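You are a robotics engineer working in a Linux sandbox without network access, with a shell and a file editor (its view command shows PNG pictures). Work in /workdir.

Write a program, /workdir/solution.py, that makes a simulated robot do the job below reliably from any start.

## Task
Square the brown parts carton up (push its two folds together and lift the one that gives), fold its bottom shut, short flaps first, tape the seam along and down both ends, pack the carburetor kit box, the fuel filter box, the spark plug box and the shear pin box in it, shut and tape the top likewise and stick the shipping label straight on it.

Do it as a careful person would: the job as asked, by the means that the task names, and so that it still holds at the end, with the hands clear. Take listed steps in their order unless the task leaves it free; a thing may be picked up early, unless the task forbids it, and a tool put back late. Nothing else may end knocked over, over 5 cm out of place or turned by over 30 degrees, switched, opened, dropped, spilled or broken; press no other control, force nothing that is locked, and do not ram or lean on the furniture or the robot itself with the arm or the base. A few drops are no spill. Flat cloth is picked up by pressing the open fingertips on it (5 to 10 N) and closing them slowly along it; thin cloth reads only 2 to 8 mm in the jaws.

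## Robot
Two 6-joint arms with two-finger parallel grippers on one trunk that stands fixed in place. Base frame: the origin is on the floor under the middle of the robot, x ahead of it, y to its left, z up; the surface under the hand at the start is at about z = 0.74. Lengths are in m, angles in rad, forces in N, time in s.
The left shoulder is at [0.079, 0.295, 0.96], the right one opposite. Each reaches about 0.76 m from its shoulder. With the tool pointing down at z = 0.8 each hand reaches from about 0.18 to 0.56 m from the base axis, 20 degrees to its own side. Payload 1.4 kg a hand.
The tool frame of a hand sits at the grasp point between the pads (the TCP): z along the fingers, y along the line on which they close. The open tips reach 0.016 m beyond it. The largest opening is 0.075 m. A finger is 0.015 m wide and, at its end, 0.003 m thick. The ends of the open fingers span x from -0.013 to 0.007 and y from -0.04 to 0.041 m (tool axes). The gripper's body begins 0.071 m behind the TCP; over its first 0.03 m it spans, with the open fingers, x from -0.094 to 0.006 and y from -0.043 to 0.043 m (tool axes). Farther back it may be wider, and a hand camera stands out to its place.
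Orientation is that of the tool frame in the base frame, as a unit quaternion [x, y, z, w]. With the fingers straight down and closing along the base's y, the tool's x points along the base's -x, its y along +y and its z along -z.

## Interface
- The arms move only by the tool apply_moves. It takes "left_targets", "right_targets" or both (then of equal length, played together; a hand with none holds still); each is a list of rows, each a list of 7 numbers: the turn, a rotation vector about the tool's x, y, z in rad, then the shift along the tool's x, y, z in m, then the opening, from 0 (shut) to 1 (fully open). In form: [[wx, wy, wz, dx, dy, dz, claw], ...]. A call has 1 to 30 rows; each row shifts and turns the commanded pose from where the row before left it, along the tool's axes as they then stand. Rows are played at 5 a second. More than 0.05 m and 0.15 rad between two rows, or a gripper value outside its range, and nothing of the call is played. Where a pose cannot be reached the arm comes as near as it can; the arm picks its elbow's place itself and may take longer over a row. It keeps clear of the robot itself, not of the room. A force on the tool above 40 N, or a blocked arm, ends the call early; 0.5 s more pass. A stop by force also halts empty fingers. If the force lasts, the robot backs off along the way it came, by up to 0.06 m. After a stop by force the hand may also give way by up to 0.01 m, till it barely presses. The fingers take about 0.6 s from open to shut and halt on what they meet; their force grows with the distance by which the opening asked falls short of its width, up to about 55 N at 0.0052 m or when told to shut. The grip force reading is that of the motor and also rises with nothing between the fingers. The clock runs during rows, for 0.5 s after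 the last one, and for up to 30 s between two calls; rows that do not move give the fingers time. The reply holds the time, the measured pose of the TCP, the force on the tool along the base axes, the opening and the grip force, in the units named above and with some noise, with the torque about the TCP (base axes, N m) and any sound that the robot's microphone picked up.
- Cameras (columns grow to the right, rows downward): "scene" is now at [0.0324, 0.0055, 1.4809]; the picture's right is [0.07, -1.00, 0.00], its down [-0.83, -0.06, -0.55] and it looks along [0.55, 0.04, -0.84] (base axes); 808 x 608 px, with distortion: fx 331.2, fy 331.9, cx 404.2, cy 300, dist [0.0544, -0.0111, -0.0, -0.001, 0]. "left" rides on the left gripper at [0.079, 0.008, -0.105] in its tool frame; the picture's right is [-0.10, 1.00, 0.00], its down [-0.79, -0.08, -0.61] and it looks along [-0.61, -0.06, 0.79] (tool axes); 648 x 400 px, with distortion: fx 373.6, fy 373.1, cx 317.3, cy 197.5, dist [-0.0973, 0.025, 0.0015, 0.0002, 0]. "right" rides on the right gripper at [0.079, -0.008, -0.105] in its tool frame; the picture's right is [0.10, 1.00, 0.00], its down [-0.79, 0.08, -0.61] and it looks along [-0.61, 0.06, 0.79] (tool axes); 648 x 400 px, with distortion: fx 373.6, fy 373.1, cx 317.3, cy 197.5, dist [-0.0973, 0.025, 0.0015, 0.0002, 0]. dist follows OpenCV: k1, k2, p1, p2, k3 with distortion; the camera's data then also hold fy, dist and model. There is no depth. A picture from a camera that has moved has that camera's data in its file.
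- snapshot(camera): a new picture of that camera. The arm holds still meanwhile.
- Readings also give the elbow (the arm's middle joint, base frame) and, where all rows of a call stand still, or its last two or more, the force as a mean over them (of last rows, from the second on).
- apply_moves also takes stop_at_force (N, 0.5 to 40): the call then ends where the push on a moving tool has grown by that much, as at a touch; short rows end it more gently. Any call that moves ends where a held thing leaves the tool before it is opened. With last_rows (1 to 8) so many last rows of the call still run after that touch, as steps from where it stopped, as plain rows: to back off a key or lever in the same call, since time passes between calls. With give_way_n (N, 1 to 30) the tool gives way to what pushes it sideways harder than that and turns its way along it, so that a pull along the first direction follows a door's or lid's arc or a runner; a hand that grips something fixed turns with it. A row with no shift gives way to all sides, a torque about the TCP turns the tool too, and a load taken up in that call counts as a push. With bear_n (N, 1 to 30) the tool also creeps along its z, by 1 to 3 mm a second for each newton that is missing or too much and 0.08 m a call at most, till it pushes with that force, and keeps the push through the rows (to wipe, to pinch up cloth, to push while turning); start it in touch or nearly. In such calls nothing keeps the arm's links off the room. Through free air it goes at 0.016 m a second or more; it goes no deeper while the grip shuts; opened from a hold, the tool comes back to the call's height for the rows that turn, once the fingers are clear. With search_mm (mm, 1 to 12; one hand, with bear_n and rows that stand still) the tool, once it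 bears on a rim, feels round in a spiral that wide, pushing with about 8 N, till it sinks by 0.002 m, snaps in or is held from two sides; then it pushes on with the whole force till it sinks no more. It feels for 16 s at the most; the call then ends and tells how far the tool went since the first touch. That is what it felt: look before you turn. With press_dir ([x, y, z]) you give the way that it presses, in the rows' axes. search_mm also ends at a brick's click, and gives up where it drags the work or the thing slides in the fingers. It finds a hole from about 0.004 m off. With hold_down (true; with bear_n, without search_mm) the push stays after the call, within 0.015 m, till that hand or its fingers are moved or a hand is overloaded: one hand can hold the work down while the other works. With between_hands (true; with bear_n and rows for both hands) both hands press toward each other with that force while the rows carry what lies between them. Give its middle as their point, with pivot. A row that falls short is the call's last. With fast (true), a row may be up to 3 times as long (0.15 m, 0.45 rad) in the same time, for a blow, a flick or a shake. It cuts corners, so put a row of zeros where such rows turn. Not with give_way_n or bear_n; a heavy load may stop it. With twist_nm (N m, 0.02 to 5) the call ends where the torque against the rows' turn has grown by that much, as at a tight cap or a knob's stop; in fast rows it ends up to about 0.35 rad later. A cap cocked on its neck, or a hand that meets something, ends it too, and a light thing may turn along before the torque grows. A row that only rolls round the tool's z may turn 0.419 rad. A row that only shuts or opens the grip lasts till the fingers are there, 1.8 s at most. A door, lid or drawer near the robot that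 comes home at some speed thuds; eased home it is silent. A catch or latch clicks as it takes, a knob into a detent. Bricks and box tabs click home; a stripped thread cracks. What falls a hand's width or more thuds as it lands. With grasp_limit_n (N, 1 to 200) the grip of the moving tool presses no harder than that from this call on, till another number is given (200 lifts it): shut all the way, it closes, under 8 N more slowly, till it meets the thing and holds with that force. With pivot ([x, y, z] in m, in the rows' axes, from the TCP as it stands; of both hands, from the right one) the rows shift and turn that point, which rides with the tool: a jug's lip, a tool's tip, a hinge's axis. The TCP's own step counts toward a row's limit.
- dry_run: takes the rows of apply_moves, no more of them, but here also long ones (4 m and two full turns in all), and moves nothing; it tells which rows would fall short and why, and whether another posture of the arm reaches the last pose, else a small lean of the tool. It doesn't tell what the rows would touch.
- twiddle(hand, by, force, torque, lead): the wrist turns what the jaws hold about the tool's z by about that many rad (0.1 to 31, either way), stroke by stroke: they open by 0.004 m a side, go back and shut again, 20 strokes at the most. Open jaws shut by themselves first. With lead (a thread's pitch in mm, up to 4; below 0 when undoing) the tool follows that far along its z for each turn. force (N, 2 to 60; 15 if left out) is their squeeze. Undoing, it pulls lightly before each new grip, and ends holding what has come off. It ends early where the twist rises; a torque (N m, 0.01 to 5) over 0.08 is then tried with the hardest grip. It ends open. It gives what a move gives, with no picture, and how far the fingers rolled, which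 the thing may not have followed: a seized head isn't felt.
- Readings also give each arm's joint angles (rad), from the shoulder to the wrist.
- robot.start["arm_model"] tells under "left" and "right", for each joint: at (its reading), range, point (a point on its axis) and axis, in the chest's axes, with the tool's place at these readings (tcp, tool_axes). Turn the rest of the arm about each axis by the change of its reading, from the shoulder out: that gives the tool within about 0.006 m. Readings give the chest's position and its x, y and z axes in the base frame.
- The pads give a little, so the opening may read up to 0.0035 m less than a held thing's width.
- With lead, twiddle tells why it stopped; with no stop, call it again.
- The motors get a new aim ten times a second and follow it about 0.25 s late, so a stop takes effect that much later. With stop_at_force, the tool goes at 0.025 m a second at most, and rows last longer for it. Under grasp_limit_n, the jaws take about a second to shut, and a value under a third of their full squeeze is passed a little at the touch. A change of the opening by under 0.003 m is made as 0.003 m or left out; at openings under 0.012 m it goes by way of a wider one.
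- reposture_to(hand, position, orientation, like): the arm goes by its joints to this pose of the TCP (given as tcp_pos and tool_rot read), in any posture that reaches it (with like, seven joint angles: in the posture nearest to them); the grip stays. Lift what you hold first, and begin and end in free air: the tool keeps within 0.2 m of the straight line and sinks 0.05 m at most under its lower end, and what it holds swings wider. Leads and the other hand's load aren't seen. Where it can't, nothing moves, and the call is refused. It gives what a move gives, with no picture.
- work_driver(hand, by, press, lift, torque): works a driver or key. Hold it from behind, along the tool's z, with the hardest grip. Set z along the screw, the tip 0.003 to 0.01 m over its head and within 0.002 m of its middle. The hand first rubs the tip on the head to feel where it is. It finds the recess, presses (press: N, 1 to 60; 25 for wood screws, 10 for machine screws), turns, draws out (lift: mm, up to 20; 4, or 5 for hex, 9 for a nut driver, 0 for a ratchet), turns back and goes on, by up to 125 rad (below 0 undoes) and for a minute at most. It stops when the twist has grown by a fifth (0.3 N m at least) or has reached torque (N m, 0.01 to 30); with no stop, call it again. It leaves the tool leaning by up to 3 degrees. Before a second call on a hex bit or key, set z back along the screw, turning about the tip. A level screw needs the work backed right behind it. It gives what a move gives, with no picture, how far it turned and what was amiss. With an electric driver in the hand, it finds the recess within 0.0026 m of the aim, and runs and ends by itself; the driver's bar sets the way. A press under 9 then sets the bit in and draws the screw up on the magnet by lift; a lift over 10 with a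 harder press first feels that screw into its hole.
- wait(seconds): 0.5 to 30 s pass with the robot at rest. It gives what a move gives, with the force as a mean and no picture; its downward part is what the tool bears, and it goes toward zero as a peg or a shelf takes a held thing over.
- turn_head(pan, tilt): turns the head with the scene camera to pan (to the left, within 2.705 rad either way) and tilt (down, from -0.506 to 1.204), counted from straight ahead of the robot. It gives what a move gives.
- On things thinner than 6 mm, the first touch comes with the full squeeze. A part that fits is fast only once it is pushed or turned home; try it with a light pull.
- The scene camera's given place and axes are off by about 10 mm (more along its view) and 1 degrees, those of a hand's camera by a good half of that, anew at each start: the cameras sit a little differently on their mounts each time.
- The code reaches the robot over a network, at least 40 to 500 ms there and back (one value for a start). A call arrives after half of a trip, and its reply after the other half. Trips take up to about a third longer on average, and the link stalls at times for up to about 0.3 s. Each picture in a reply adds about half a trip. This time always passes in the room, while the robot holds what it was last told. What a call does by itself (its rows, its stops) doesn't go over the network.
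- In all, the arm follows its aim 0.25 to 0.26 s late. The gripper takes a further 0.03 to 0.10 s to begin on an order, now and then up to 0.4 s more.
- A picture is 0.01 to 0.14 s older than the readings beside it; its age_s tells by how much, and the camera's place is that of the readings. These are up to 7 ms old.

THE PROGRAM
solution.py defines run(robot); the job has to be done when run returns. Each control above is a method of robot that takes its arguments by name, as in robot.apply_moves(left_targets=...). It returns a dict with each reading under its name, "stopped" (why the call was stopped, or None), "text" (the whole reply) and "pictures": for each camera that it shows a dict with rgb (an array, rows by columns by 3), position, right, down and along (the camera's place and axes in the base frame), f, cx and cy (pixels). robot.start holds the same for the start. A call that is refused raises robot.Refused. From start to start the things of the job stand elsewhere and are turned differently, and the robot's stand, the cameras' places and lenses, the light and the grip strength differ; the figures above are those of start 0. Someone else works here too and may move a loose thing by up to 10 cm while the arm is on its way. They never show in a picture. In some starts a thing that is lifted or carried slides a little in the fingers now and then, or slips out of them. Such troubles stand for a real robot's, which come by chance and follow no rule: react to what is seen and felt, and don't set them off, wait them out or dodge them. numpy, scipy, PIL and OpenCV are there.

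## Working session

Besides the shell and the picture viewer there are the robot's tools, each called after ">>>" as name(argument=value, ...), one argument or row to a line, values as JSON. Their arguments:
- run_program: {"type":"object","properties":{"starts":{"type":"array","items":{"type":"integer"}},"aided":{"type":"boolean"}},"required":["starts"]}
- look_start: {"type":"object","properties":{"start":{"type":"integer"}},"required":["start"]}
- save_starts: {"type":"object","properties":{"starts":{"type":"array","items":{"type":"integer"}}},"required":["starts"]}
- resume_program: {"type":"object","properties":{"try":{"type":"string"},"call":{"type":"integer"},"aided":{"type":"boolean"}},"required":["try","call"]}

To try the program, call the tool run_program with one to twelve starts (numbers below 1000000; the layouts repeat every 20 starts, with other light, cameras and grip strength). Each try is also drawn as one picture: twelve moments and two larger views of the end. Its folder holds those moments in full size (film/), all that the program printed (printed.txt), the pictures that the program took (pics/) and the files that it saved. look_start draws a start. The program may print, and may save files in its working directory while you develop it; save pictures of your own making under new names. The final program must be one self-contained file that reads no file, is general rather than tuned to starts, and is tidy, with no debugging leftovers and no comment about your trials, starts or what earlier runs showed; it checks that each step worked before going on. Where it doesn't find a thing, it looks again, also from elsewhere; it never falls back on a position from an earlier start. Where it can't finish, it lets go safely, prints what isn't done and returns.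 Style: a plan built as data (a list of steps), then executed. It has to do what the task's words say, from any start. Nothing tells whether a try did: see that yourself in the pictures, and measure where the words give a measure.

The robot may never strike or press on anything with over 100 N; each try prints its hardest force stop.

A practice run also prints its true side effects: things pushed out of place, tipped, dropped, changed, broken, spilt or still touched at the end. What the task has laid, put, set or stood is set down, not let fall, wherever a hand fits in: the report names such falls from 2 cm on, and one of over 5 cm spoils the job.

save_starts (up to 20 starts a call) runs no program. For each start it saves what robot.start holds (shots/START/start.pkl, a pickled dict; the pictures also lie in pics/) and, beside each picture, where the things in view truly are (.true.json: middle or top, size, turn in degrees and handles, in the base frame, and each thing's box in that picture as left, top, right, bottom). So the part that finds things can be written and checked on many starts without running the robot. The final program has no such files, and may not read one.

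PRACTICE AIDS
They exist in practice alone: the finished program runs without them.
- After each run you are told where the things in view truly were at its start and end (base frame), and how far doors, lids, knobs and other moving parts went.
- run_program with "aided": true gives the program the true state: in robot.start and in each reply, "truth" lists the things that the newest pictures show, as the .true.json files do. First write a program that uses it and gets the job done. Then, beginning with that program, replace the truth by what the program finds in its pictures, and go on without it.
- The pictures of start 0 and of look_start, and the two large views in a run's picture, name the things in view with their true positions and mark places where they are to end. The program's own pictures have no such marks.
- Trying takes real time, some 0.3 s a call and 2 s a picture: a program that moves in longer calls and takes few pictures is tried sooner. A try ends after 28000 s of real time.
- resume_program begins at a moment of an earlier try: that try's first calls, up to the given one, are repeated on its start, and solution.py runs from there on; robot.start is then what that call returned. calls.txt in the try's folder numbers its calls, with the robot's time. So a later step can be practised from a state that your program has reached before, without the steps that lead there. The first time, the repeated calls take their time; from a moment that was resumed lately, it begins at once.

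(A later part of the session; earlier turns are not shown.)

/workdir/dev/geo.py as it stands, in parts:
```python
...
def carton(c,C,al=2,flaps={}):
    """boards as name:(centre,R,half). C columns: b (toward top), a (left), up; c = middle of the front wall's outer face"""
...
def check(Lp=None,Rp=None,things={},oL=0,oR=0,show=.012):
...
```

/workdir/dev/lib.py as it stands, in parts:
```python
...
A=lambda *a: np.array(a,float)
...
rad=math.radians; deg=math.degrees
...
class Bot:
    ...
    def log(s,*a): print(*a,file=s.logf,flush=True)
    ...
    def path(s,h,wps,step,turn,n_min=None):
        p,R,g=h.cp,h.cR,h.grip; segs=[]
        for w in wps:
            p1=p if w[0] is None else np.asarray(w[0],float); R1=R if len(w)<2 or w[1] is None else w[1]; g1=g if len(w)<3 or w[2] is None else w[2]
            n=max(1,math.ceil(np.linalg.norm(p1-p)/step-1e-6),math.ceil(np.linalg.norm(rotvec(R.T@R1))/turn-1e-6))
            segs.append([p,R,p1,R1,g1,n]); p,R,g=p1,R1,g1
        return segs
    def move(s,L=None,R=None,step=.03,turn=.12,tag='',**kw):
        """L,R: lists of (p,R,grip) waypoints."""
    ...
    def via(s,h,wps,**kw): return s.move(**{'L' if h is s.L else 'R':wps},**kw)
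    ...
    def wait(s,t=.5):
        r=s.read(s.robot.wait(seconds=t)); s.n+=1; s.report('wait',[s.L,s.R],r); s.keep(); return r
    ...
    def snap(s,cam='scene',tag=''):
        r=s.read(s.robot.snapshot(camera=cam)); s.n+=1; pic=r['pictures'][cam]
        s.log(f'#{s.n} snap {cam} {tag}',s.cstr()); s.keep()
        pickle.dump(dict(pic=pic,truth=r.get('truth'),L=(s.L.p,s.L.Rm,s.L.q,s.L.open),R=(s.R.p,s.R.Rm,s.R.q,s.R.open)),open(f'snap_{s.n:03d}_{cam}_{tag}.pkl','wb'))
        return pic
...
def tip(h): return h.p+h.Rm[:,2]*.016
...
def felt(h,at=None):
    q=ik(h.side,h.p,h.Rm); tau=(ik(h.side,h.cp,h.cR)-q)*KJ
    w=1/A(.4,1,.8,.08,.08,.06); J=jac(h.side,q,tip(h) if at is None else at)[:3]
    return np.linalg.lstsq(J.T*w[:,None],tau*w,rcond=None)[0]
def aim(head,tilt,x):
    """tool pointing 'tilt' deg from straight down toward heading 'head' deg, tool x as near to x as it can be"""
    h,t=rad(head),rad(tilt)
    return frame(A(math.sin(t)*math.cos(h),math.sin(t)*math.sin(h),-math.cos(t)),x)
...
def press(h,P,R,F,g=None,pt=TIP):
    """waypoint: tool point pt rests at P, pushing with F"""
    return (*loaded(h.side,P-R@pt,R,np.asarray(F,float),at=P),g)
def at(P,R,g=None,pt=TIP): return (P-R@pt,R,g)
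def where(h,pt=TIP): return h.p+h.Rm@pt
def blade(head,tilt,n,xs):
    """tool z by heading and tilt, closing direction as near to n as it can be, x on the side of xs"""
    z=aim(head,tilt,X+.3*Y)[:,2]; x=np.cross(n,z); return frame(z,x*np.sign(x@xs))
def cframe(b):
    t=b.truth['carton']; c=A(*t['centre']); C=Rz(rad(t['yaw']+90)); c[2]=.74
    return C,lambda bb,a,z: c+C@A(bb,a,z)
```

```bash
cd /workdir; ls; echo ------; cat solution.py
```

```text
dev
pics
runs
shots
solution.py
start0
------
import sys; sys.path.insert(0,'/workdir/dev')
from geo import *
def run(robot):
    b=Bot(robot); L,R=b.L,b.R
    C,W=cframe(b)
    RR=C@aim(120,33,-X); RL=C@blade(-35,30,A(.906,0,.42),Y)
    pt=A(0,-.0375*np.sign(RL[0,1]),.016)
    b.log(check(at(W(-.16,-.125,-.012),RL,1,pt),at(W(-.005,-.185,.012),RR),oL=.075),check(at(W(-.09,-.125,.065),RL,1,pt),at(W(-.005,-.185,.012),RR),oL=.075))
    b.move(L=[at(W(-.15,.02,.1),RL,1,pt),at(W(-.15,.02,.1),RL,1,pt)],R=[at(W(-.005,-.185,.1),RR),at(W(-.005,-.185,.03),RR)])
    b.move(L=[at(W(-.16,-.125,.06),RL,1,pt),at(W(-.16,-.125,-.012),RL,1,pt),at(W(-.16,-.125,-.010),RL,1,pt)],R=[at(W(-.005,-.185,.02),RR),at(W(-.005,-.185,.003),RR),press(R,W(-.005,-.185,.012),RR,(0,0,-22))],tag='down')
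    if 'out of reach' in b.last['text']: return
    z0=where(L,pt)[2]-.74
    b.via(L,[at(W(-.135,-.125,z0-.005),RL,1,pt),press(L,W(-.135,-.125,z0),RL,C@A(6,0,-3),1,pt)],step=.006,tag='slide')
    b.snap('left')
    b0=(C.T@(where(L,pt)-W(0,0,0)))[0]; b.log(z0,b0)
    def arc(al,Fr,Ft):
        a=rad(al); r=A(-math.cos(a),0,math.sin(a)); t=A(math.sin(a),0,math.cos(a))
        b.via(L,[press(L,W(*(A(b0+.075,-.125,z0)+.075*r)),RL,C@(Ft*t-Fr*r),1,pt)],step=.006,tag=f'arc{al}'); b.log('    felt',felt(L,where(L,pt)).round(1))
    arc(0,6,0)
    for al in (5,10,20,30): arc(al,6,min(4,al*.4))
    b.snap('left')
    for al in (45,60,72): arc(al,4,4)
    b.snap('left')
    b.via(L,[at(W(-.11,-.125,.06),RL,1,pt),at(W(-.15,-.125,.09),RL,1,pt),at(W(-.15,.05,.13),RL,1,pt)],step=.015); b.wait(2)
    b.snap('scene')
```

```bash
cd /workdir; cat dev/lib.py; echo -------; cat dev/geo.py; cat dev/last
```

```text
import math,time,pickle,json,os
import numpy as np, cv2
from scipy.spatial.transform import Rotation as Rot
np.set_printoptions(precision=4,suppress=True,linewidth=170)
A=lambda *a: np.array(a,float)
X,Y,Z=np.eye(3)
rad=math.radians; deg=math.degrees
def unit(v): v=np.asarray(v,float); return v/np.linalg.norm(v)
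def rot(v): return Rot.from_rotvec(v).as_matrix()
def rotvec(R): return Rot.from_matrix(R).as_rotvec()
def Rz(a): return rot(Z*a)
def frame(z,x):
    z=unit(z); x=unit(np.asarray(x,float)-z*np.dot(x,z)); return np.c_[x,np.cross(z,x),z]
DOWN=frame(-Z,-X)
LO=A(-2.583,-1.536,.035,-1.536,.035,-2.059); HI=A(3.019,2.059,3.054,1.536,3.107,2.059)
def _rx(a): c,s=math.cos(a),math.sin(a); return np.array([[1,0,0],[0,c,-s],[0,s,c]])
def _ry(a): c,s=math.cos(a),math.sin(a); return np.array([[c,0,s],[0,1,0],[-s,0,c]])
def _rz(a): c,s=math.cos(a),math.sin(a); return np.array([[c,-s,0],[s,c,0],[0,0,1]])
T0=np.array([[0,0,1],[0,1,0],[-1,0,0.]])
def fk(side,q):
    """side +1 left, -1 right. returns tcp, R, joint points, axes"""
    R=_rz(-side*q[0]); p=A(.06,side*.3,.96); P=[p]; Ax=[-side*Z]
    p=p+R@A(.02,0,0); P.append(p); Ax.append(R[:,1]); R=R@_ry(q[1])
    p=p+R@A(0,0,.264); P.append(p); Ax.append(R[:,1]); R=R@_ry(q[2]-math.pi/2)
    p=p+R@A(.245,0,.06); P.append(p); Ax.append(R[:,1]); R=R@_ry(q[3])
    p=p+R@A(.074,0,0); P.append(p); Ax.append(side*R[:,2]); R=R@_rz(side*(q[4]-math.pi/2))
    P.append(p); Ax.append(-side*R[:,0]); R=R@_rx(-side*q[5])
    return p+R@A(.1663,0,-.044),R@T0,np.array(P),np.array(Ax)
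def ik_all(side,p,R):
    """closed form; list of joint vectors (not limited)"""
    w=p-R@A(.044,0,.1663); d=w-A(.06,side*.3,.96); out=[]
    yaw=math.atan2(d[1],d[0]); r=math.hypot(d[0],d[1])-.02; h=d[2]
    M=_rz(-yaw)@R@T0.T
    psi=math.asin(max(-1,min(1,M[1,0]))); pitch=math.atan2(-M[2,0],M[0,0])
    for pitch in (pitch,):
        N=_rz(-psi)@_ry(-pitch)@M; roll=math.atan2(N[2,1],N[1,1])
        a=r-.074*math.cos(pitch); b=h+.074*math.sin(pitch)
        L1=.264;L2=math.hypot(.245,.06);D=math.hypot(a,b)
        c=(D*D-L1*L1-L2*L2)/(2*L1*L2)
        if abs(c)>1: continue
        e=math.acos(c); q2=math.atan2(a,b)-math.atan2(L2*math.sin(e),L1+L2*math.cos(e))
        q3=e+math.atan2(.06,.245)
        q4=pitch-q2-(q3-math.pi/2); q4=(q4+math.pi)%(2*math.pi)-math.pi
        out.append(A(-side*yaw,q2,q3,q4,math.pi/2+side*psi,-side*roll))
    return out
def ik(side,p,R):
    s=ik_all(side,p,R); return s[0] if s else None
def margin(side,p,R):
    q=ik(side,p,R)
    if q is None: return -1.
    lo=LO.copy(); lo[2]=.3
    return float(min((q-lo).min(),(HI-q).min()))
class Hand:
    def __init__(s,name,side): s.name=name; s.side=side; s.grip=1.
class Bot:
    def __init__(s,robot):
        s.robot=robot; s.L=Hand('left',1); s.R=Hand('right',-1); s.n=0; s.truth={}
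        s.logf=open('log.txt','a'); s.read(robot.start,True)
        for h in (s.L,s.R): h.grip=min(1.,h.open/.075) if h.force_grip<5 else 0.
        s.states={}
        if s.t>0:
            import glob
            best=None
            for f in sorted(glob.glob('/workdir/runs/*/state.pkl'))[::-1]:
                try: st=pickle.load(open(f,'rb'))
                except Exception: continue
                for t,v in st.items():
                    d=abs(t-s.t)*.001+np.linalg.norm(v['p'][0]-s.L.p)+np.linalg.norm(v['p'][1]-s.R.p)
                    if best is None or d<best[0]-1e-9: best=(d,v,f,t)
            if best and best[0]<.004:
                for h,c in zip((s.L,s.R),best[1]['c']): h.cp,h.cR,h.grip=c
                s.mem=best[1].get('mem',{}); s.truth={**best[1].get('truth',{}),**s.truth}
                s.log('resumed',best[2],best[3],s.t,round(best[0],4))
            else: s.log('NO STATE FOUND')
    mem={}
    def keep(s):
        s.states[s.t]=dict(p=(s.L.p,s.R.p),c=[(h.cp,h.cR,h.grip) for h in (s.L,s.R)],mem=dict(s.mem),truth=dict(s.truth))
        pickle.dump(s.states,open('state.pkl','wb'))
    def log(s,*a): print(*a,file=s.logf,flush=True)
    def read(s,r,sync=False):
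        s.last=r
        if r.get('truth'): s.truth.update({t['name'].replace('brown parts ',''):t for t in r['truth']})
        if 'left_tcp_pos' not in r: return r
        s.t=r['t']
        for h in (s.L,s.R):
            n=h.name; h.p=np.array(r[n+'_tcp_pos']); h.Rm=Rot.from_quat(r[n+'_tool_rot']).as_matrix()
            h.F=np.array(r[n+'_force']); h.T=np.array(r[n+'_ft_torque']); h.open=r[n+'_opening']; h.force_grip=r[n+'_grasp_force']
            h.q=np.delete(r[n+'_joint angles'],2)
            if sync: h.cp,h.cR=h.p.copy(),h.Rm.copy()
        return r
    def extra(s,r):
        std=('t:','left_','right_','chest','head pan','left joints allow','right joints allow')
        return ' | '.join(l for l in r['text'].split('\n') if not l.startswith(std))
    def path(s,h,wps,step,turn,n_min=None):
        p,R,g=h.cp,h.cR,h.grip; segs=[]
        for w in wps:
            p1=p if w[0] is None else np.asarray(w[0],float); R1=R if len(w)<2 or w[1] is None else w[1]; g1=g if len(w)<3 or w[2] is None else w[2]
            n=max(1,math.ceil(np.linalg.norm(p1-p)/step-1e-6),math.ceil(np.linalg.norm(rotvec(R.T@R1))/turn-1e-6))
            segs.append([p,R,p1,R1,g1,n]); p,R,g=p1,R1,g1
        return segs
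    def move(s,L=None,R=None,step=.03,turn=.12,tag='',**kw):
        """L,R: lists of (p,R,grip) waypoints."""
        job={h:s.path(h,w,step,turn) for h,w in ((s.L,L),(s.R,R)) if w}
        if len(job)==2 and len(job[s.L])==len(job[s.R]):
            for a,b in zip(job[s.L],job[s.R]): a[5]=b[5]=max(a[5],b[5])
        poses={}
        for h,segs in job.items():
            poses[h]=[]
            for p,Ra,p1,R1,g,n in segs:
                w=rotvec(Ra.T@R1)
                poses[h]+=[(p+(p1-p)*k/n,Ra@rot(w*k/n),g) for k in range(1,n+1)]
        N=max(len(v) for v in poses.values())
        for v in poses.values(): v+=[v[-1]]*(N-len(v))
        for i in range(0,N,30):
            args={}
            for h,v in poses.items():
                rows=[]
                for p,Rr,g in v[i:i+30]:
                    rows.append([*rotvec(h.cR.T@Rr),*(h.cR.T@(p-h.cp)),float(g)]); h.cp,h.cR,h.grip=p,Rr,g
                args[h.name+'_targets']=[[float(x) for x in r] for r in rows]
            r=s.read(s.robot.apply_moves(**args,**kw)); s.n+=1
            s.report(tag,poses.keys(),r)
            for h in poses:
                if r['stopped'] or any(k.startswith(h.name+' hand out of reach') for k in r) or any(k in kw for k in('bear_n','give_way_n')): h.cp,h.cR=h.p.copy(),h.Rm.copy()
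            s.keep()
            if r['stopped']: break
        return r
    def report(s,tag,hands,r):
        I=lambda v:','.join(str(int(round(x))) for x in v)
        s.log(f'#{s.n} {tag}',*[f'{h.name[0].upper()} {I(h.p*1e3)} e{I((h.p-h.cp)*1e3)} F{I(h.F)} o{h.open*1e3:.0f}' for h in hands],(r['stopped'] or '')[:90],s.extra(r)[:200],'|',s.cstr())
    def go(s,h,p=None,R=None,g=None,**kw):
        return s.move(**{'L' if h is s.L else 'R':[(p,R,g)]},**kw)
    def via(s,h,wps,**kw): return s.move(**{'L' if h is s.L else 'R':wps},**kw)
    def repost(s,h,p,R,tag=''):
        q=ik(h.side,p,R); kw={} if q is None else dict(like=[float(x) for x in np.insert(q,2,0)])
        r=s.read(s.robot.reposture_to(hand=h.name,position=[float(x) for x in p],orientation=[float(x) for x in Rot.from_matrix(R).as_quat()],**kw)); s.n+=1
        h.cp,h.cR=np.array(p,float),R; s.report('repost '+tag,[h],r); s.keep(); return r
    def wait(s,t=.5):
        r=s.read(s.robot.wait(seconds=t)); s.n+=1; s.report('wait',[s.L,s.R],r); s.keep(); return r
    def head(s,pan,tilt): s.n+=1; return s.read(s.robot.turn_head(pan=pan,tilt=tilt))
    def snap(s,cam='scene',tag=''):
        r=s.read(s.robot.snapshot(camera=cam)); s.n+=1; pic=r['pictures'][cam]
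        s.log(f'#{s.n} snap {cam} {tag}',s.cstr()); s.keep()
        pickle.dump(dict(pic=pic,truth=r.get('truth'),L=(s.L.p,s.L.Rm,s.L.q,s.L.open),R=(s.R.p,s.R.Rm,s.R.q,s.R.open)),open(f'snap_{s.n:03d}_{cam}_{tag}.pkl','wb'))
        return pic
    def cstr(s):
        out=[]
        for t in s.last.get('truth') or []:
            n=t['name']
            if n=='brown parts carton': out.append(f"C{[round(x*1e3) for x in t['centre']]}y{t['yaw']:.0f}t{t['tilt']}".replace(' ',''))
            elif 'now' in t and abs(t['now'])>1.5 and 'back wall' not in n: out.append(f"{''.join(w[0] for w in n.split()[3:])}{t['now']:.{int(abs(t['now'])<10)}f}")
        return ' '.join(sorted(out))
CAM={1:A(.079,.008,-.105),-1:A(.079,-.008,-.105)}
def look_pose(side,target,dist,along,up_hint):
    """tool pose that puts the camera at dist from the target, looking along 'along'"""
    al=unit(A(-.61,-.06*side,.79)); dn=unit(A(-.79,-.08*side,-.61))
    Ct=frame(al,dn); Cw=frame(along,up_hint); R=Cw@Ct.T
    return np.asarray(target)-unit(along)*dist-R@CAM[side],R
def project(pic,P):
    P=np.atleast_2d(P)-pic['position']; x=P@pic['right'];y=P@pic['down'];z=P@pic['along']
    x=x/z;y=y/z;k1,k2,p1,p2,k3=pic['dist'];r2=x*x+y*y;f=1+k1*r2+k2*r2*r2+k3*r2**3
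    return np.c_[pic['cx']+pic['f']*(x*f+2*p1*x*y+p2*(r2+2*x*x)),pic['cy']+pic['fy']*(y*f+p1*(r2+2*y*y)+2*p2*x*y)]
def rays(pic,uv):
    K=np.array([[pic['f'],0,pic['cx']],[0,pic['fy'],pic['cy']],[0,0,1]])
    n=cv2.undistortPoints(np.asarray(uv,float).reshape(-1,1,2),K,np.array(pic['dist'],float)).reshape(-1,2)
    return n[:,:1]*pic['right']+n[:,1:]*pic['down']+pic['along']
def on_plane(pic,uv,z):
    d=rays(pic,uv); return pic['position']+d*((z-pic['position'][2])/d[:,2:])

def tipto(P,R): return np.asarray(P)-R[:,2]*.016
def tip(h): return h.p+h.Rm[:,2]*.016
KJ=A(80,80,80,10,10,10)
def jac(side,q,point=None):
    p,R,P,Ax=fk(side,q); pt=p if point is None else point
    return np.vstack([np.cross(Ax,pt-P).T,Ax.T])
def loaded(side,p,R,F,at=None,M=(0,0,0)):
    """command pose under which the hand rests at (p,R) while it exerts force F at point 'at' (default: tip)"""
    q=ik(side,p,R); at=p+R[:,2]*.016 if at is None else at
    dq=jac(side,q,at).T@np.r_[F,M]/KJ
    return fk(side,q+dq)[:2]
def felt(h,at=None):
    q=ik(h.side,h.p,h.Rm); tau=(ik(h.side,h.cp,h.cR)-q)*KJ
    w=1/A(.4,1,.8,.08,.08,.06); J=jac(h.side,q,tip(h) if at is None else at)[:3]
    return np.linalg.lstsq(J.T*w[:,None],tau*w,rcond=None)[0]
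def aim(head,tilt,x):
    """tool pointing 'tilt' deg from straight down toward heading 'head' deg, tool x as near to x as it can be"""
    h,t=rad(head),rad(tilt)
    return frame(A(math.sin(t)*math.cos(h),math.sin(t)*math.sin(h),-math.cos(t)),x)
TIP=A(0,0,.016)
def press(h,P,R,F,g=None,pt=TIP):
    """waypoint: tool point pt rests at P, pushing with F"""
    return (*loaded(h.side,P-R@pt,R,np.asarray(F,float),at=P),g)
def at(P,R,g=None,pt=TIP): return (P-R@pt,R,g)
def where(h,pt=TIP): return h.p+h.Rm@pt
def blade(head,tilt,n,xs):
    """tool z by heading and tilt, closing direction as near to n as it can be, x on the side of xs"""
    z=aim(head,tilt,X+.3*Y)[:,2]; x=np.cross(n,z); return frame(z,x*np.sign(x@xs))
def cframe(b):
    t=b.truth['carton']; c=A(*t['centre']); C=Rz(rad(t['yaw']+90)); c[2]=.74
    return C,lambda bb,a,z: c+C@A(bb,a,z)
-------
import sys; sys.path.insert(0,'/workdir/dev')
from lib import *
def _line(a,b,r,n): return [(*(A(*a)+(A(*b)-A(*a))*k/max(1,n-1)),r) for k in range(n)]
def hand_balls(o):
    B=[]
    for s in (-1,1):
        for z in (.0145,.008,0,-.01,-.02,-.032,-.045,-.056):
            th=.003+(.016-z)*.33; r=min(th,.024)/2
            x0=np.interp(-z,[-.016,.02,.035,.045,.06],[-.005,-.04,-.06,-.094,-.094])
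            n=max(2,int((.006-x0)/max(.006,r*1.5)))
            B+=_line((x0+r,s*(o/2+r),z),(.006-r,s*(o/2+r),z),r,n)
    nf=len(B)
    for y in (-.03,0,.03): B+=_line((-.08,y,-.085),(-.008,y,-.085),.016,4)
    B+=_line((-.044,0,-.11),(-.044,0,-.166),.031,3)
    B+=_line((.01,0,-.105),(.07,0,-.125),.009,4)+[(.088,0,-.12,.018)]
    return np.array(B),nf
_H={}
def balls(side,p,R,o=0.):
    """spheres (x,y,z,r) of a whole arm, or None; second value: number that belong to the fingers"""
    q=ik(side,p,R)
    if q is None: return None,0
    key=round(o,3)
    if key not in _H: _H[key]=hand_balls(o)
    H,nf=_H[key]; _,_,P,Ax=fk(side,q)
    B=[np.c_[p+H[:,:3]@R.T,H[:,3]]]
    up=side*Ax[4]; f=unit(P[4]-P[3])
    B.append(np.array(_line(P[4]-up*.0,P[4]+up*.055,.032,3)+_line(P[3],P[4]+up*.04,.032,3)))
    n=np.cross(Ax[2],unit(P[3]-P[2]))
    B.append(np.array(_line(P[3],P[2]-n*.055,.036,8)+_line(P[2],P[1],.042,7)+[(*P[0]-Z*.06,.05)]))
    return np.vstack(B),nf
def gap(Ba,Bb): return float((np.linalg.norm(Ba[:,None,:3]-Bb[None,:,:3],axis=2)-Ba[:,None,3]-Bb[None,:,3]).min())
def box_gap(B,c,Rm,half):
    d=np.abs((B[:,:3]-c)@Rm)-half
    return float((np.linalg.norm(np.maximum(d,0),axis=1)+np.minimum(d.max(1),0)-B[:,3]).min())
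PLATE=(A(0,0,.835),np.eye(3),A(.16,.44,.015))
def plate_gap(B): return box_gap(B[:-8],*PLATE)
def carton(c,C,al=2,flaps={}):
    """boards as name:(centre,R,half). C columns: b (toward top), a (left), up; c = middle of the front wall's outer face"""
    t=.0037; al=rad(al); u=A(0,-math.cos(al),math.sin(al)); out={}
    p0=A(0,.105,t); p1=A(0,-.105,t); p2=p1+.15*u; p3=p0+.15*u
    for n,(a,b,h) in dict(front=(p0,p1,.053),right=(p1,p2,.049),back=(p2,p3,.053),left=(p3,p0,.049)).items():
        d=unit(b-a); nrm=np.cross(d,X)*-1; m=(a+b)/2; l=np.linalg.norm(b-a)/2
        out[n]=(m+nrm*t/2,np.c_[X,d,np.cross(X,d)],A(h,l,t/2))
        for e,s in (('b',-1),('t',1)):
            f=rad(flaps.get(n[0]+e,0)); v=s*X*math.cos(f)-nrm*math.sin(f); w=nrm*math.cos(f)+s*X*math.sin(f)
            out[n[0]+e]=(m+s*X*h+v*.0375+w*t/2,np.c_[v,d,np.cross(v,d)],A(.0375,l-.003,t/2))
    return {k:(c+C@m,C@Rm,h) for k,(m,Rm,h) in out.items()}
def check(Lp=None,Rp=None,things={},oL=0,oR=0,show=.012):
    out=[];Bs={}
    for n,side,w,o in (('L',1,Lp,oL),('R',-1,Rp,oR)):
        if w is None: continue
        B,nf=balls(side,w[0],w[1],o)
        if B is None: out.append(n+' UNREACH'); continue
        Bs[n]=B
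        s=f'{n} m{margin(side,w[0],w[1]):.2f} pl{plate_gap(B)*1e3:.0f} tb{((B[nf:,2]-B[nf:,3]).min()-.74)*1e3:.0f}'
        for k,bx in things.items():
            g,gf=box_gap(B[nf:],*bx),box_gap(B[:nf],*bx)
            if g<show: s+=f' {k}:{g*1e3:.0f}'
            if gf<show/3: s+=f' {k}(f):{gf*1e3:.0f}'
        out.append(s)
    if len(Bs)==2: out.append(f"LR{gap(Bs['L'],Bs['R'])*1e3:.0f}")
    return ' | '.join(out)
def draw(Lp=None,Rp=None,things={},oL=0,oR=0,views=((180,89),(200,25),(-90,10)),size=330,span=.8,mid=(.35,0,.88)):
    ims=[]
    for az,el in views:
        e=A(math.cos(rad(az))*math.cos(rad(el)),math.sin(rad(az))*math.cos(rad(el)),math.sin(rad(el))); r=unit(np.cross(Z,e)); u=np.cross(e,r); k=size/span
        px=lambda P:np.c_[size/2+k*((P-mid)@r),size/2-k*((P-mid)@u)].astype(np.int32)
        items=[]
        for side,w,o,col in ((1,Lp,oL,(90,140,255)),(-1,Rp,oR,(255,120,100))):
            if w is None: continue
            B,nf=balls(side,w[0],w[1],o)
            if B is not None: items+=[(b[:3]@e,'c',b,col) for b in B]
        for n,(c,Rm,h) in {**things,'plate':PLATE}.items():
            for ax in range(3):
                i,j=(ax+1)%3,(ax+2)%3; s=np.sign(Rm[:,ax]@e)
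                P=np.array([c+Rm[:,ax]*h[ax]*s+Rm[:,i]*h[i]*a+Rm[:,j]*h[j]*b for a,b in((-1,-1),(1,-1),(1,1),(-1,1))])
                sh=.6+.4*abs(Rm[:,ax]@unit(A(.3,.5,.8))); col=(120,120,120) if n=='plate' else (220,170,100)
                items.append((P.mean(0)@e-(1 if n=='plate' and el>30 else 0),'p',P,tuple(int(x*sh) for x in col)))
        im=np.full((size,size,3),245,np.uint8)
        cv2.polylines(im,[px(np.array([[.2,-.5,.74],[.7,-.5,.74],[.7,.5,.74],[.2,.5,.74]]))],True,(150,150,150))
        for _,t,g,col in sorted(items,key=lambda x:x[0]):
            if t=='c': c=tuple(px(g[None,:3])[0].tolist()); cv2.circle(im,c,max(1,int(g[3]*k)),col,-1); cv2.circle(im,c,max(1,int(g[3]*k)),tuple(int(x*.7) for x in col),1)
            else: cv2.fillPoly(im,[px(g)],col); cv2.polylines(im,[px(g)],True,(60,40,0))
        ims.append(im)
    return np.hstack(ims)
def sheet(rows,f='/workdir/pics/a.png',cols=1):
    while len(rows)%cols: rows=rows+[rows[0]*0]
    cv2.imwrite(f,np.vstack([np.hstack(rows[i:i+cols]) for i in range(0,len(rows),cols)])[...,::-1])
#!/bin/bash
ls -d /workdir/runs/*/ | sort -V | tail -${1:-1} | head -1 | sed 's:/$::'
```

```bash
cd /workdir; ls runs; cat runs/022_start8/log.txt; ls runs/022_start8 runs/022_start8/film runs/022_start8/pics; cat shots/8/pics/*scene.true.json | head -c 6000
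```

```text
002_start0
003_start0
004_start0
005_start8
006_start8
007_start8
008_start8
009_start8
010_start8
011_start8
012_start8
013_start8
014_start8
015_start8
016_start8
017_start8
018_start8
019_start8
020_start8
021_start8
022_start8
resumed /workdir/runs/018_start8/state.pkl 8.1 8.2 0.0008
L m1.03 pl49 tb65 | R m0.48 pl202 tb47 | LR80 L m1.24 pl122 tb110 | R m0.48 pl202 tb47 | LR51
#1  L 308,102,868 e1,1,-1 F2,-2,0 o74 R 432,-115,790 e3,2,6 F3,1,1 o0   | C[430,76,742]y-90t0 lw2.0
#2 down L 300,-48,777 e2,-4,17 F-3,2,10 o74 R 433,-119,756 e-3,31,68 F-1,2,19 o0   | C[430,75,745]y-90t2 lw2.0
#3 slide L 322,-43,778 e-26,-3,-7 F-7,1,3 o75   | C[431,75,745]y-90t2 lw2.0
#4 snap left  lw2.0
0.006606501790789809 -0.13528286752976593
#5 arc0 L 323,-43,779 e-31,4,-17 F-8,4,0 o75   | lw2.0
    felt [ 6.1 -0.3 -1. ]
#6 arc5 L 324,-43,780 e-34,8,-28 F-6,0,-2 o75   | lw2.0
    felt [5.2 0.5 3.2]
#7 arc10 L 325,-43,786 e-39,11,-36 F-6,0,-4 o75   | bbf-4.5 lw2.0
    felt [5.4 0.6 5. ]
#8 arc20 L 331,-38,794 e-36,13,-38 F-5,-1,-6 o75   | bbf-10 lw2.0
    felt [4.1 0.9 7. ]
#9 arc30 L 336,-35,799 e-35,13,-40 F-4,1,-7 o75   | bbf-15 lw2.0
    felt [3.3 1.1 7.9]
#10 snap left  bbf-15 lw2.0
#11 arc45 L 343,-34,812 e-31,12,-36 F-7,3,-5 o75   | bbf-26 lw2.0
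    felt [2.9 0.6 6.6]
#12 arc60 L 352,-32,821 e-34,10,-33 F-8,4,-3 o75   | bbf-34 lw2.0
    felt [3.9 0.6 5.1]
#13 arc72 L 363,-32,831 e-33,8,-23 F-11,7,0 o75   | bbf-46 lw2.0
    felt [ 5.1 -0.2  1. ]
#14 snap left  bbf-46 lw2.0
#15  L 310,128,901 e3,-3,1 F2,-3,1 o74   | bbf-20 lw2.0
#16 wait L 310,128,901 e3,-2,1 F1,-2,0 o74 R 439,-116,756 e4,33,68 F3,2,18 o0   | bbf-20 lw2.0
#17 snap scene  bbf-20 lw2.0
runs/022_start8:
calls.txt
film
film.png
log.txt
pics
printed.txt
snap_004_left_.pkl
snap_010_left_.pkl
snap_014_left_.pkl
snap_017_scene_.pkl
solution.py
state.pkl

runs/022_start8/film:
00_0s.png
01_6s.png
02_6s.png
03_8s.png
04_15s.png
05_21s.png
06_21s.png
07_26s.png
08_32s.png
09_35s.png
10_35s.png
11_35s.png

runs/022_start8/pics:
006_scene.json
006_scene.png
011_left.json
011_left.png
018_left.json
018_left.png
023_left.json
023_left.png
027_scene.json
027_scene.png
{"time_s": 0.0, "things": [{"name": "brown parts carton", "centre": [0.43, 0.015, 0.742], "size": [0.21, 0.106, 0.004], "yaw": -90.0, "tilt": 0, "foot_top_z": [0.74, 0.743]}, {"name": "carburetor kit box", "centre": [0.516, 0.378, 0.757], "size": [0.1, 0.054, 0.034], "yaw": -5.0, "tilt": 0, "foot_top_z": [0.74, 0.774], "box": [233, 226, 271, 274]}, {"name": "brown parts carton inside", "top": [0.383, 0.015, 0.818], "size": [0.198, 0.138], "yaw": -90.0}, {"name": "fuel filter box", "centre": [0.53, 0.284, 0.761], "size": [0.085, 0.042, 0.042], "yaw": -42.0, "tilt": 0, "foot_top_z": [0.74, 0.782], "box": [279, 225, 320, 268]}, {"name": "spark plug box", "centre": [0.313, 0.286, 0.753], "size": [0.088, 0.05, 0.026], "yaw": 172.0, "tilt": 0, "foot_top_z": [0.74, 0.766], "box": [252, 312, 296, 362]}, {"name": "shear pin box", "centre": [0.327, 0.404, 0.755], "size": [0.07, 0.045, 0.03], "yaw": -26.0, "tilt":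 0, "foot_top_z": [0.74, 0.77], "box": [194, 304, 241, 348]}, {"name": "shipping label", "centre": [0.6, -0.305, 0.815], "size": [0.076, 0.114, 0.0], "yaw": -90.0, "tilt": 0, "foot_top_z": [0.814, 0.816], "box": [551, 215, 593, 245]}, {"name": "brown parts carton back bottom flap", "centre": [0.339, -0.135, 0.751], "handles": [[0.309, -0.169, 0.751]], "moves": "turns", "axis": [0.0, -1.0, 0.0], "pivot": [0.377, -0.135, 0.751], "now": 0.0, "shut_open": [90.0, 0.0], "box": [434, 319, 540, 363]}, {"name": "brown parts carton front bottom flap", "centre": [0.339, 0.015, 0.742], "handles": [[0.309, 0.049, 0.742]], "moves": "turns", "axis": [0.0, 1.0, 0.0], "pivot": [0.377, 0.015, 0.742], "now": 0.0, "shut_open": [90.0, 0.0], "box": [359, 321, 462, 358]}, {"name": "brown parts carton left bottom flap", "centre": [0.343, 0.045, 0.748], "handles": [[0.313, 0.021, 0.749]], "moves": "turns", "axis": [0.0, -1.0, 0.03], "pivot": [0.381, 0.045, 0.748], "now": 0.0, "shut_open": [90.0, 0.0], "box": [359, 314, 433, 353]}, {"name": "brown parts carton back wall", "centre": [0.43, -0.135, 0.751], "moves": "turns", "axis": [-1.0, 0.0, 0.0], "pivot": [0.43, -0.24, 0.749], "now": 178.0, "shut_open": [90.0, 0.0], "box": [434, 275, 539, 327]}, {"name": "brown parts carton left wall", "centre": [0.43, 0.045, 0.748], "moves": "turns", "axis": [-1.0, 0.0, 0.0], "pivot": [0.43, -0.03, 0.749], "now": 2.0, "shut_open": [90.0, 0.0], "box": [362, 273, 435, 318]}, {"name": "brown parts carton left top flap", "centre": [0.517, 0.045, 0.748], "handles": [[0.547, 0.045, 0.748]], "moves": "turns", "axis": [0.0, 1.0, -0.03], "pivot": [0.479, 0.045, 0.748], "now": 0.0, "shut_open": [90.0, 0.0], "box": [370, 246, 426, 276]}, {"name": "brown parts carton back top flap", "centre": [0.521, -0.135, 0.751], "handles":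 [[0.551, -0.135, 0.751]], "moves": "turns", "axis": [0.0, 1.0, 0.0], "pivot": [0.483, -0.135, 0.751], "now": 0.0, "shut_open": [90.0, 0.0], "box": [443, 252, 533, 281]}, {"name": "brown parts carton front top flap", "centre": [0.521, 0.015, 0.742], "handles": [[0.551, 0.015, 0.742]], "moves": "turns", "axis": [0.0, -1.0, 0.0], "pivot": [0.483, 0.015, 0.742], "now": 0.0, "shut_open": [90.0, 0.0]}]}
```

View /workdir/start0/pics/000_scene.png

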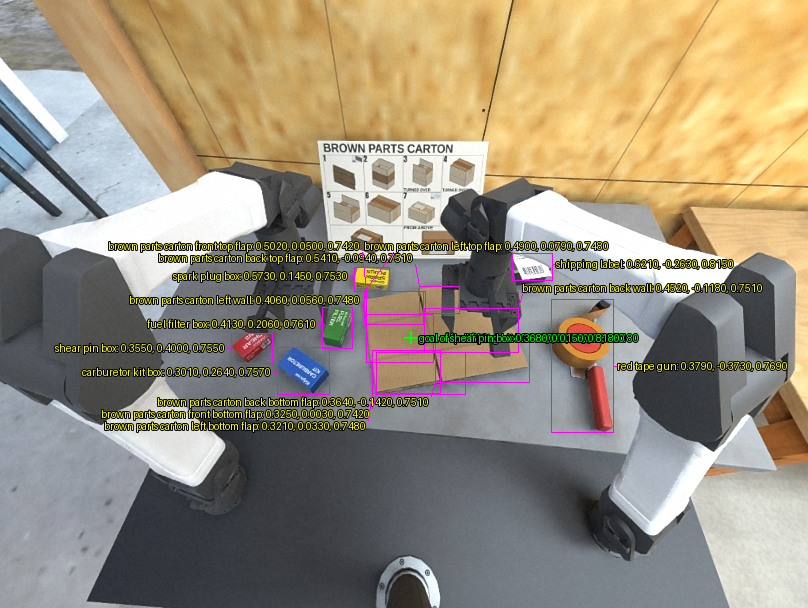

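```bash
cd /workdir; cat > /tmp/t.py <<'E'
import sys; sys.path.insert(0,'/workdir/dev')
from geo import *
c=A(.43,.076,.74); C=np.eye(3); W=lambda b,a,z:c+C@A(b,a,z)
RL=aim(-120,33,-X)
Lp=at(W(-.005,-.14,.012),RL)
for head in (0,20,40):
  for tilt in (30,40):
    for nm,xs in (('camup',Z),('camright',-Y),('camleft',Y)):
        RR=aim(head,tilt,xs) if nm=='camup' else blade(head,tilt,X+.4*Z,xs)
        print(head,tilt,nm,check(None,at(W(-.15,-.16,.0),RR)),'||',check(Lp,at(W(-.065,-.16,.08),RR)).split('|')[-1],'||',check(None,at(W(-.085,-.15,.004),RR),carton(c,C,2,dict(bb=-45))))
E
python /tmp/t.py
```

```text
0 30 camup R m0.04 pl-26 tb31 ||  R m-0.27 pl71 tb110 || R m-0.18 pl31 tb35 rb(f):-3
0 30 camright R m0.69 pl18 tb56 ||  R m0.93 pl119 tb110 || R m0.86 pl75 tb60 rb(f):-3 bb(f):-11
0 30 camleft R m-0.37 pl18 tb56 ||  R m-0.12 pl119 tb110 || R m-0.19 pl75 tb60 rb(f):-3 bb(f):-11
0 40 camup R m0.09 pl-41 tb10 ||  R m-0.26 pl63 tb90 || R m-0.17 pl3 tb14 rb(f):-4
0 40 camright R m0.63 pl-9 tb42 ||  R m0.80 pl104 tb110 || R m0.76 pl44 tb46 rb(f):-3 bb(f):-2
0 40 camleft R m-0.42 pl-9 tb42 ||  R m-0.12 pl104 tb110 || R m-0.21 pl44 tb46 rb(f):-3 bb(f):-2
20 30 camup R m-0.45 pl-19 tb31 ||  R m-0.73 pl68 tb110 || R m-0.65 pl38 tb35 rb(f):-3 bb(f):-0
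20 30 camright R m0.53 pl23 tb59 ||  R m0.80 pl122 tb110 || R m0.71 pl81 tb63 rb(f):-3 bb(f):-12
20 30 camleft R m-0.24 pl22 tb44 ||  R m-0.03 pl122 tb110 || R m-0.09 pl80 tb48 rb(f):-3 bb:11 bb(f):-13
20 40 camup R m-0.44 pl-36 tb10 ||  R m-0.74 pl60 tb90 || R m-0.66 pl12 tb14 rb(f):-5
20 40 camright R m0.40 pl-2 tb45 ||  R m0.62 pl106 tb110 || R m0.57 pl51 tb49 rb(f):-3 bb(f):-4
20 40 camleft R m-0.26 pl-8 tb26 ||  R m-0.03 pl108 tb106 || R m-0.10 pl50 tb30 rb(f):-3 bb:6 bb(f):-3
40 30 camup R m-0.97 pl1 tb31 ||  R m-0.97 pl80 tb110 || R m-1.05 pl59 tb35 rb(f):-3 bb:8 bb(f):-9
40 30 camright R m0.43 pl28 tb62 ||  R m0.75 pl130 tb110 || R m0.64 pl93 tb66 rb(f):-3 bb(f):-11
40 30 camleft R m-0.10 pl33 tb36 ||  R m0.07 pl130 tb110 || R m0.00 pl95 tb40 rb(f):-3 bb:-4 bb(f):-14
40 40 camup R m-0.97 pl-27 tb10 ||  R m-0.98 pl73 tb90 || R m-1.05 pl34 tb14 rb(f):-5 bb:4 bb(f):0
40 40 camright R m0.27 pl14 tb49 ||  R m0.55 pl116 tb110 || R m0.47 pl70 tb53 rb(f):-3 bb(f):-9
40 40 camleft R m-0.11 pl7 tb15 ||  R m0.05 pl118 tb95 || R m-0.01 pl60 tb19 rb(f):-8 bb:-5 bb(f):-9
```

```bash
cd /workdir; cat > solution.py <<'E'
import sys; sys.path.insert(0,'/workdir/dev')
from geo import *
def run(robot):
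    b=Bot(robot); L,R=b.L,b.R
    C,W=cframe(b)
    RL=C@aim(-120,33,-X); RR=C@blade(15,28,A(.906,0,.42),-Y)
    pt=A(0,-.0375*np.sign(RR[0,1]),.016); a0=-.165
    b.log(check(at(W(-.005,-.15,.012),RL),at(W(-.16,a0,-.012),RR,1,pt),oR=.075),check(at(W(-.005,-.15,.012),RL),at(W(-.06,a0,.085),RR,1,pt),oR=.075))
    b.move(R=[at(W(-.15,-.25,.1),RR,1,pt),at(W(-.15,-.25,.1),RR,1,pt)],L=[at(W(-.005,-.1,.1),RL,0),at(W(-.005,-.14,.03),RL)])
    b.move(R=[at(W(-.16,a0,.06),RR,1,pt),at(W(-.16,a0,-.012),RR,1,pt),at(W(-.16,a0,-.010),RR,1,pt)],L=[at(W(-.005,-.14,.02),RL),at(W(-.005,-.14,.003),RL),press(L,W(-.005,-.14,.012),RL,(0,0,-18))],tag='down')
    if 'out of reach' in b.last['text']: return
    z0=where(R,pt)[2]-.74; PL=tip(L)
    b.move(R=[at(W(-.135,a0,z0-.005),RR,1,pt),press(R,W(-.135,a0,z0),RR,C@A(6,0,-3),1,pt)],L=[press(L,PL,RL,(0,0,-18)),press(L,PL,RL,C@A(-4,0,-18))],step=.006,tag='slide')
    b.snap('right')
    b0=(C.T@(where(R,pt)-W(0,0,0)))[0]; b.log(z0,b0); H=W(b0+.075,a0,z0)
    def arc(al,Fr,Ft):
        a=rad(al); r=A(-math.cos(a),0,math.sin(a)); t=A(math.sin(a),0,math.cos(a)); F=C@(Ft*t-Fr*r)
        b.move(R=[press(R,H+C@r*.075,RR,F,1,pt)],L=[press(L,PL,RL,A(-.7*F[0],-.7*F[1],-18))],step=.008,tag=f'arc{al}')
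        d=C.T@(where(R,pt)-H); b.log('    felt',felt(R,where(R,pt)).round(1),round(deg(math.atan2(d[2],-d[0]))),round(math.hypot(d[0],d[2])*1e3))
    arc(0,6,0)
    for al in (10,25,40): arc(al,6,min(5,al*.4))
    b.snap('right')
    for al in (60,80,95): arc(al,4,5)
    b.snap('right')
    b.via(R,[at(W(-.11,a0,.075),RR,1,pt),at(W(-.16,a0,.09),RR,1,pt),at(W(-.15,-.25,.13),RR,1,pt)],step=.015); b.wait(2)
    b.snap('scene')
E
```

```text
(no output)
```

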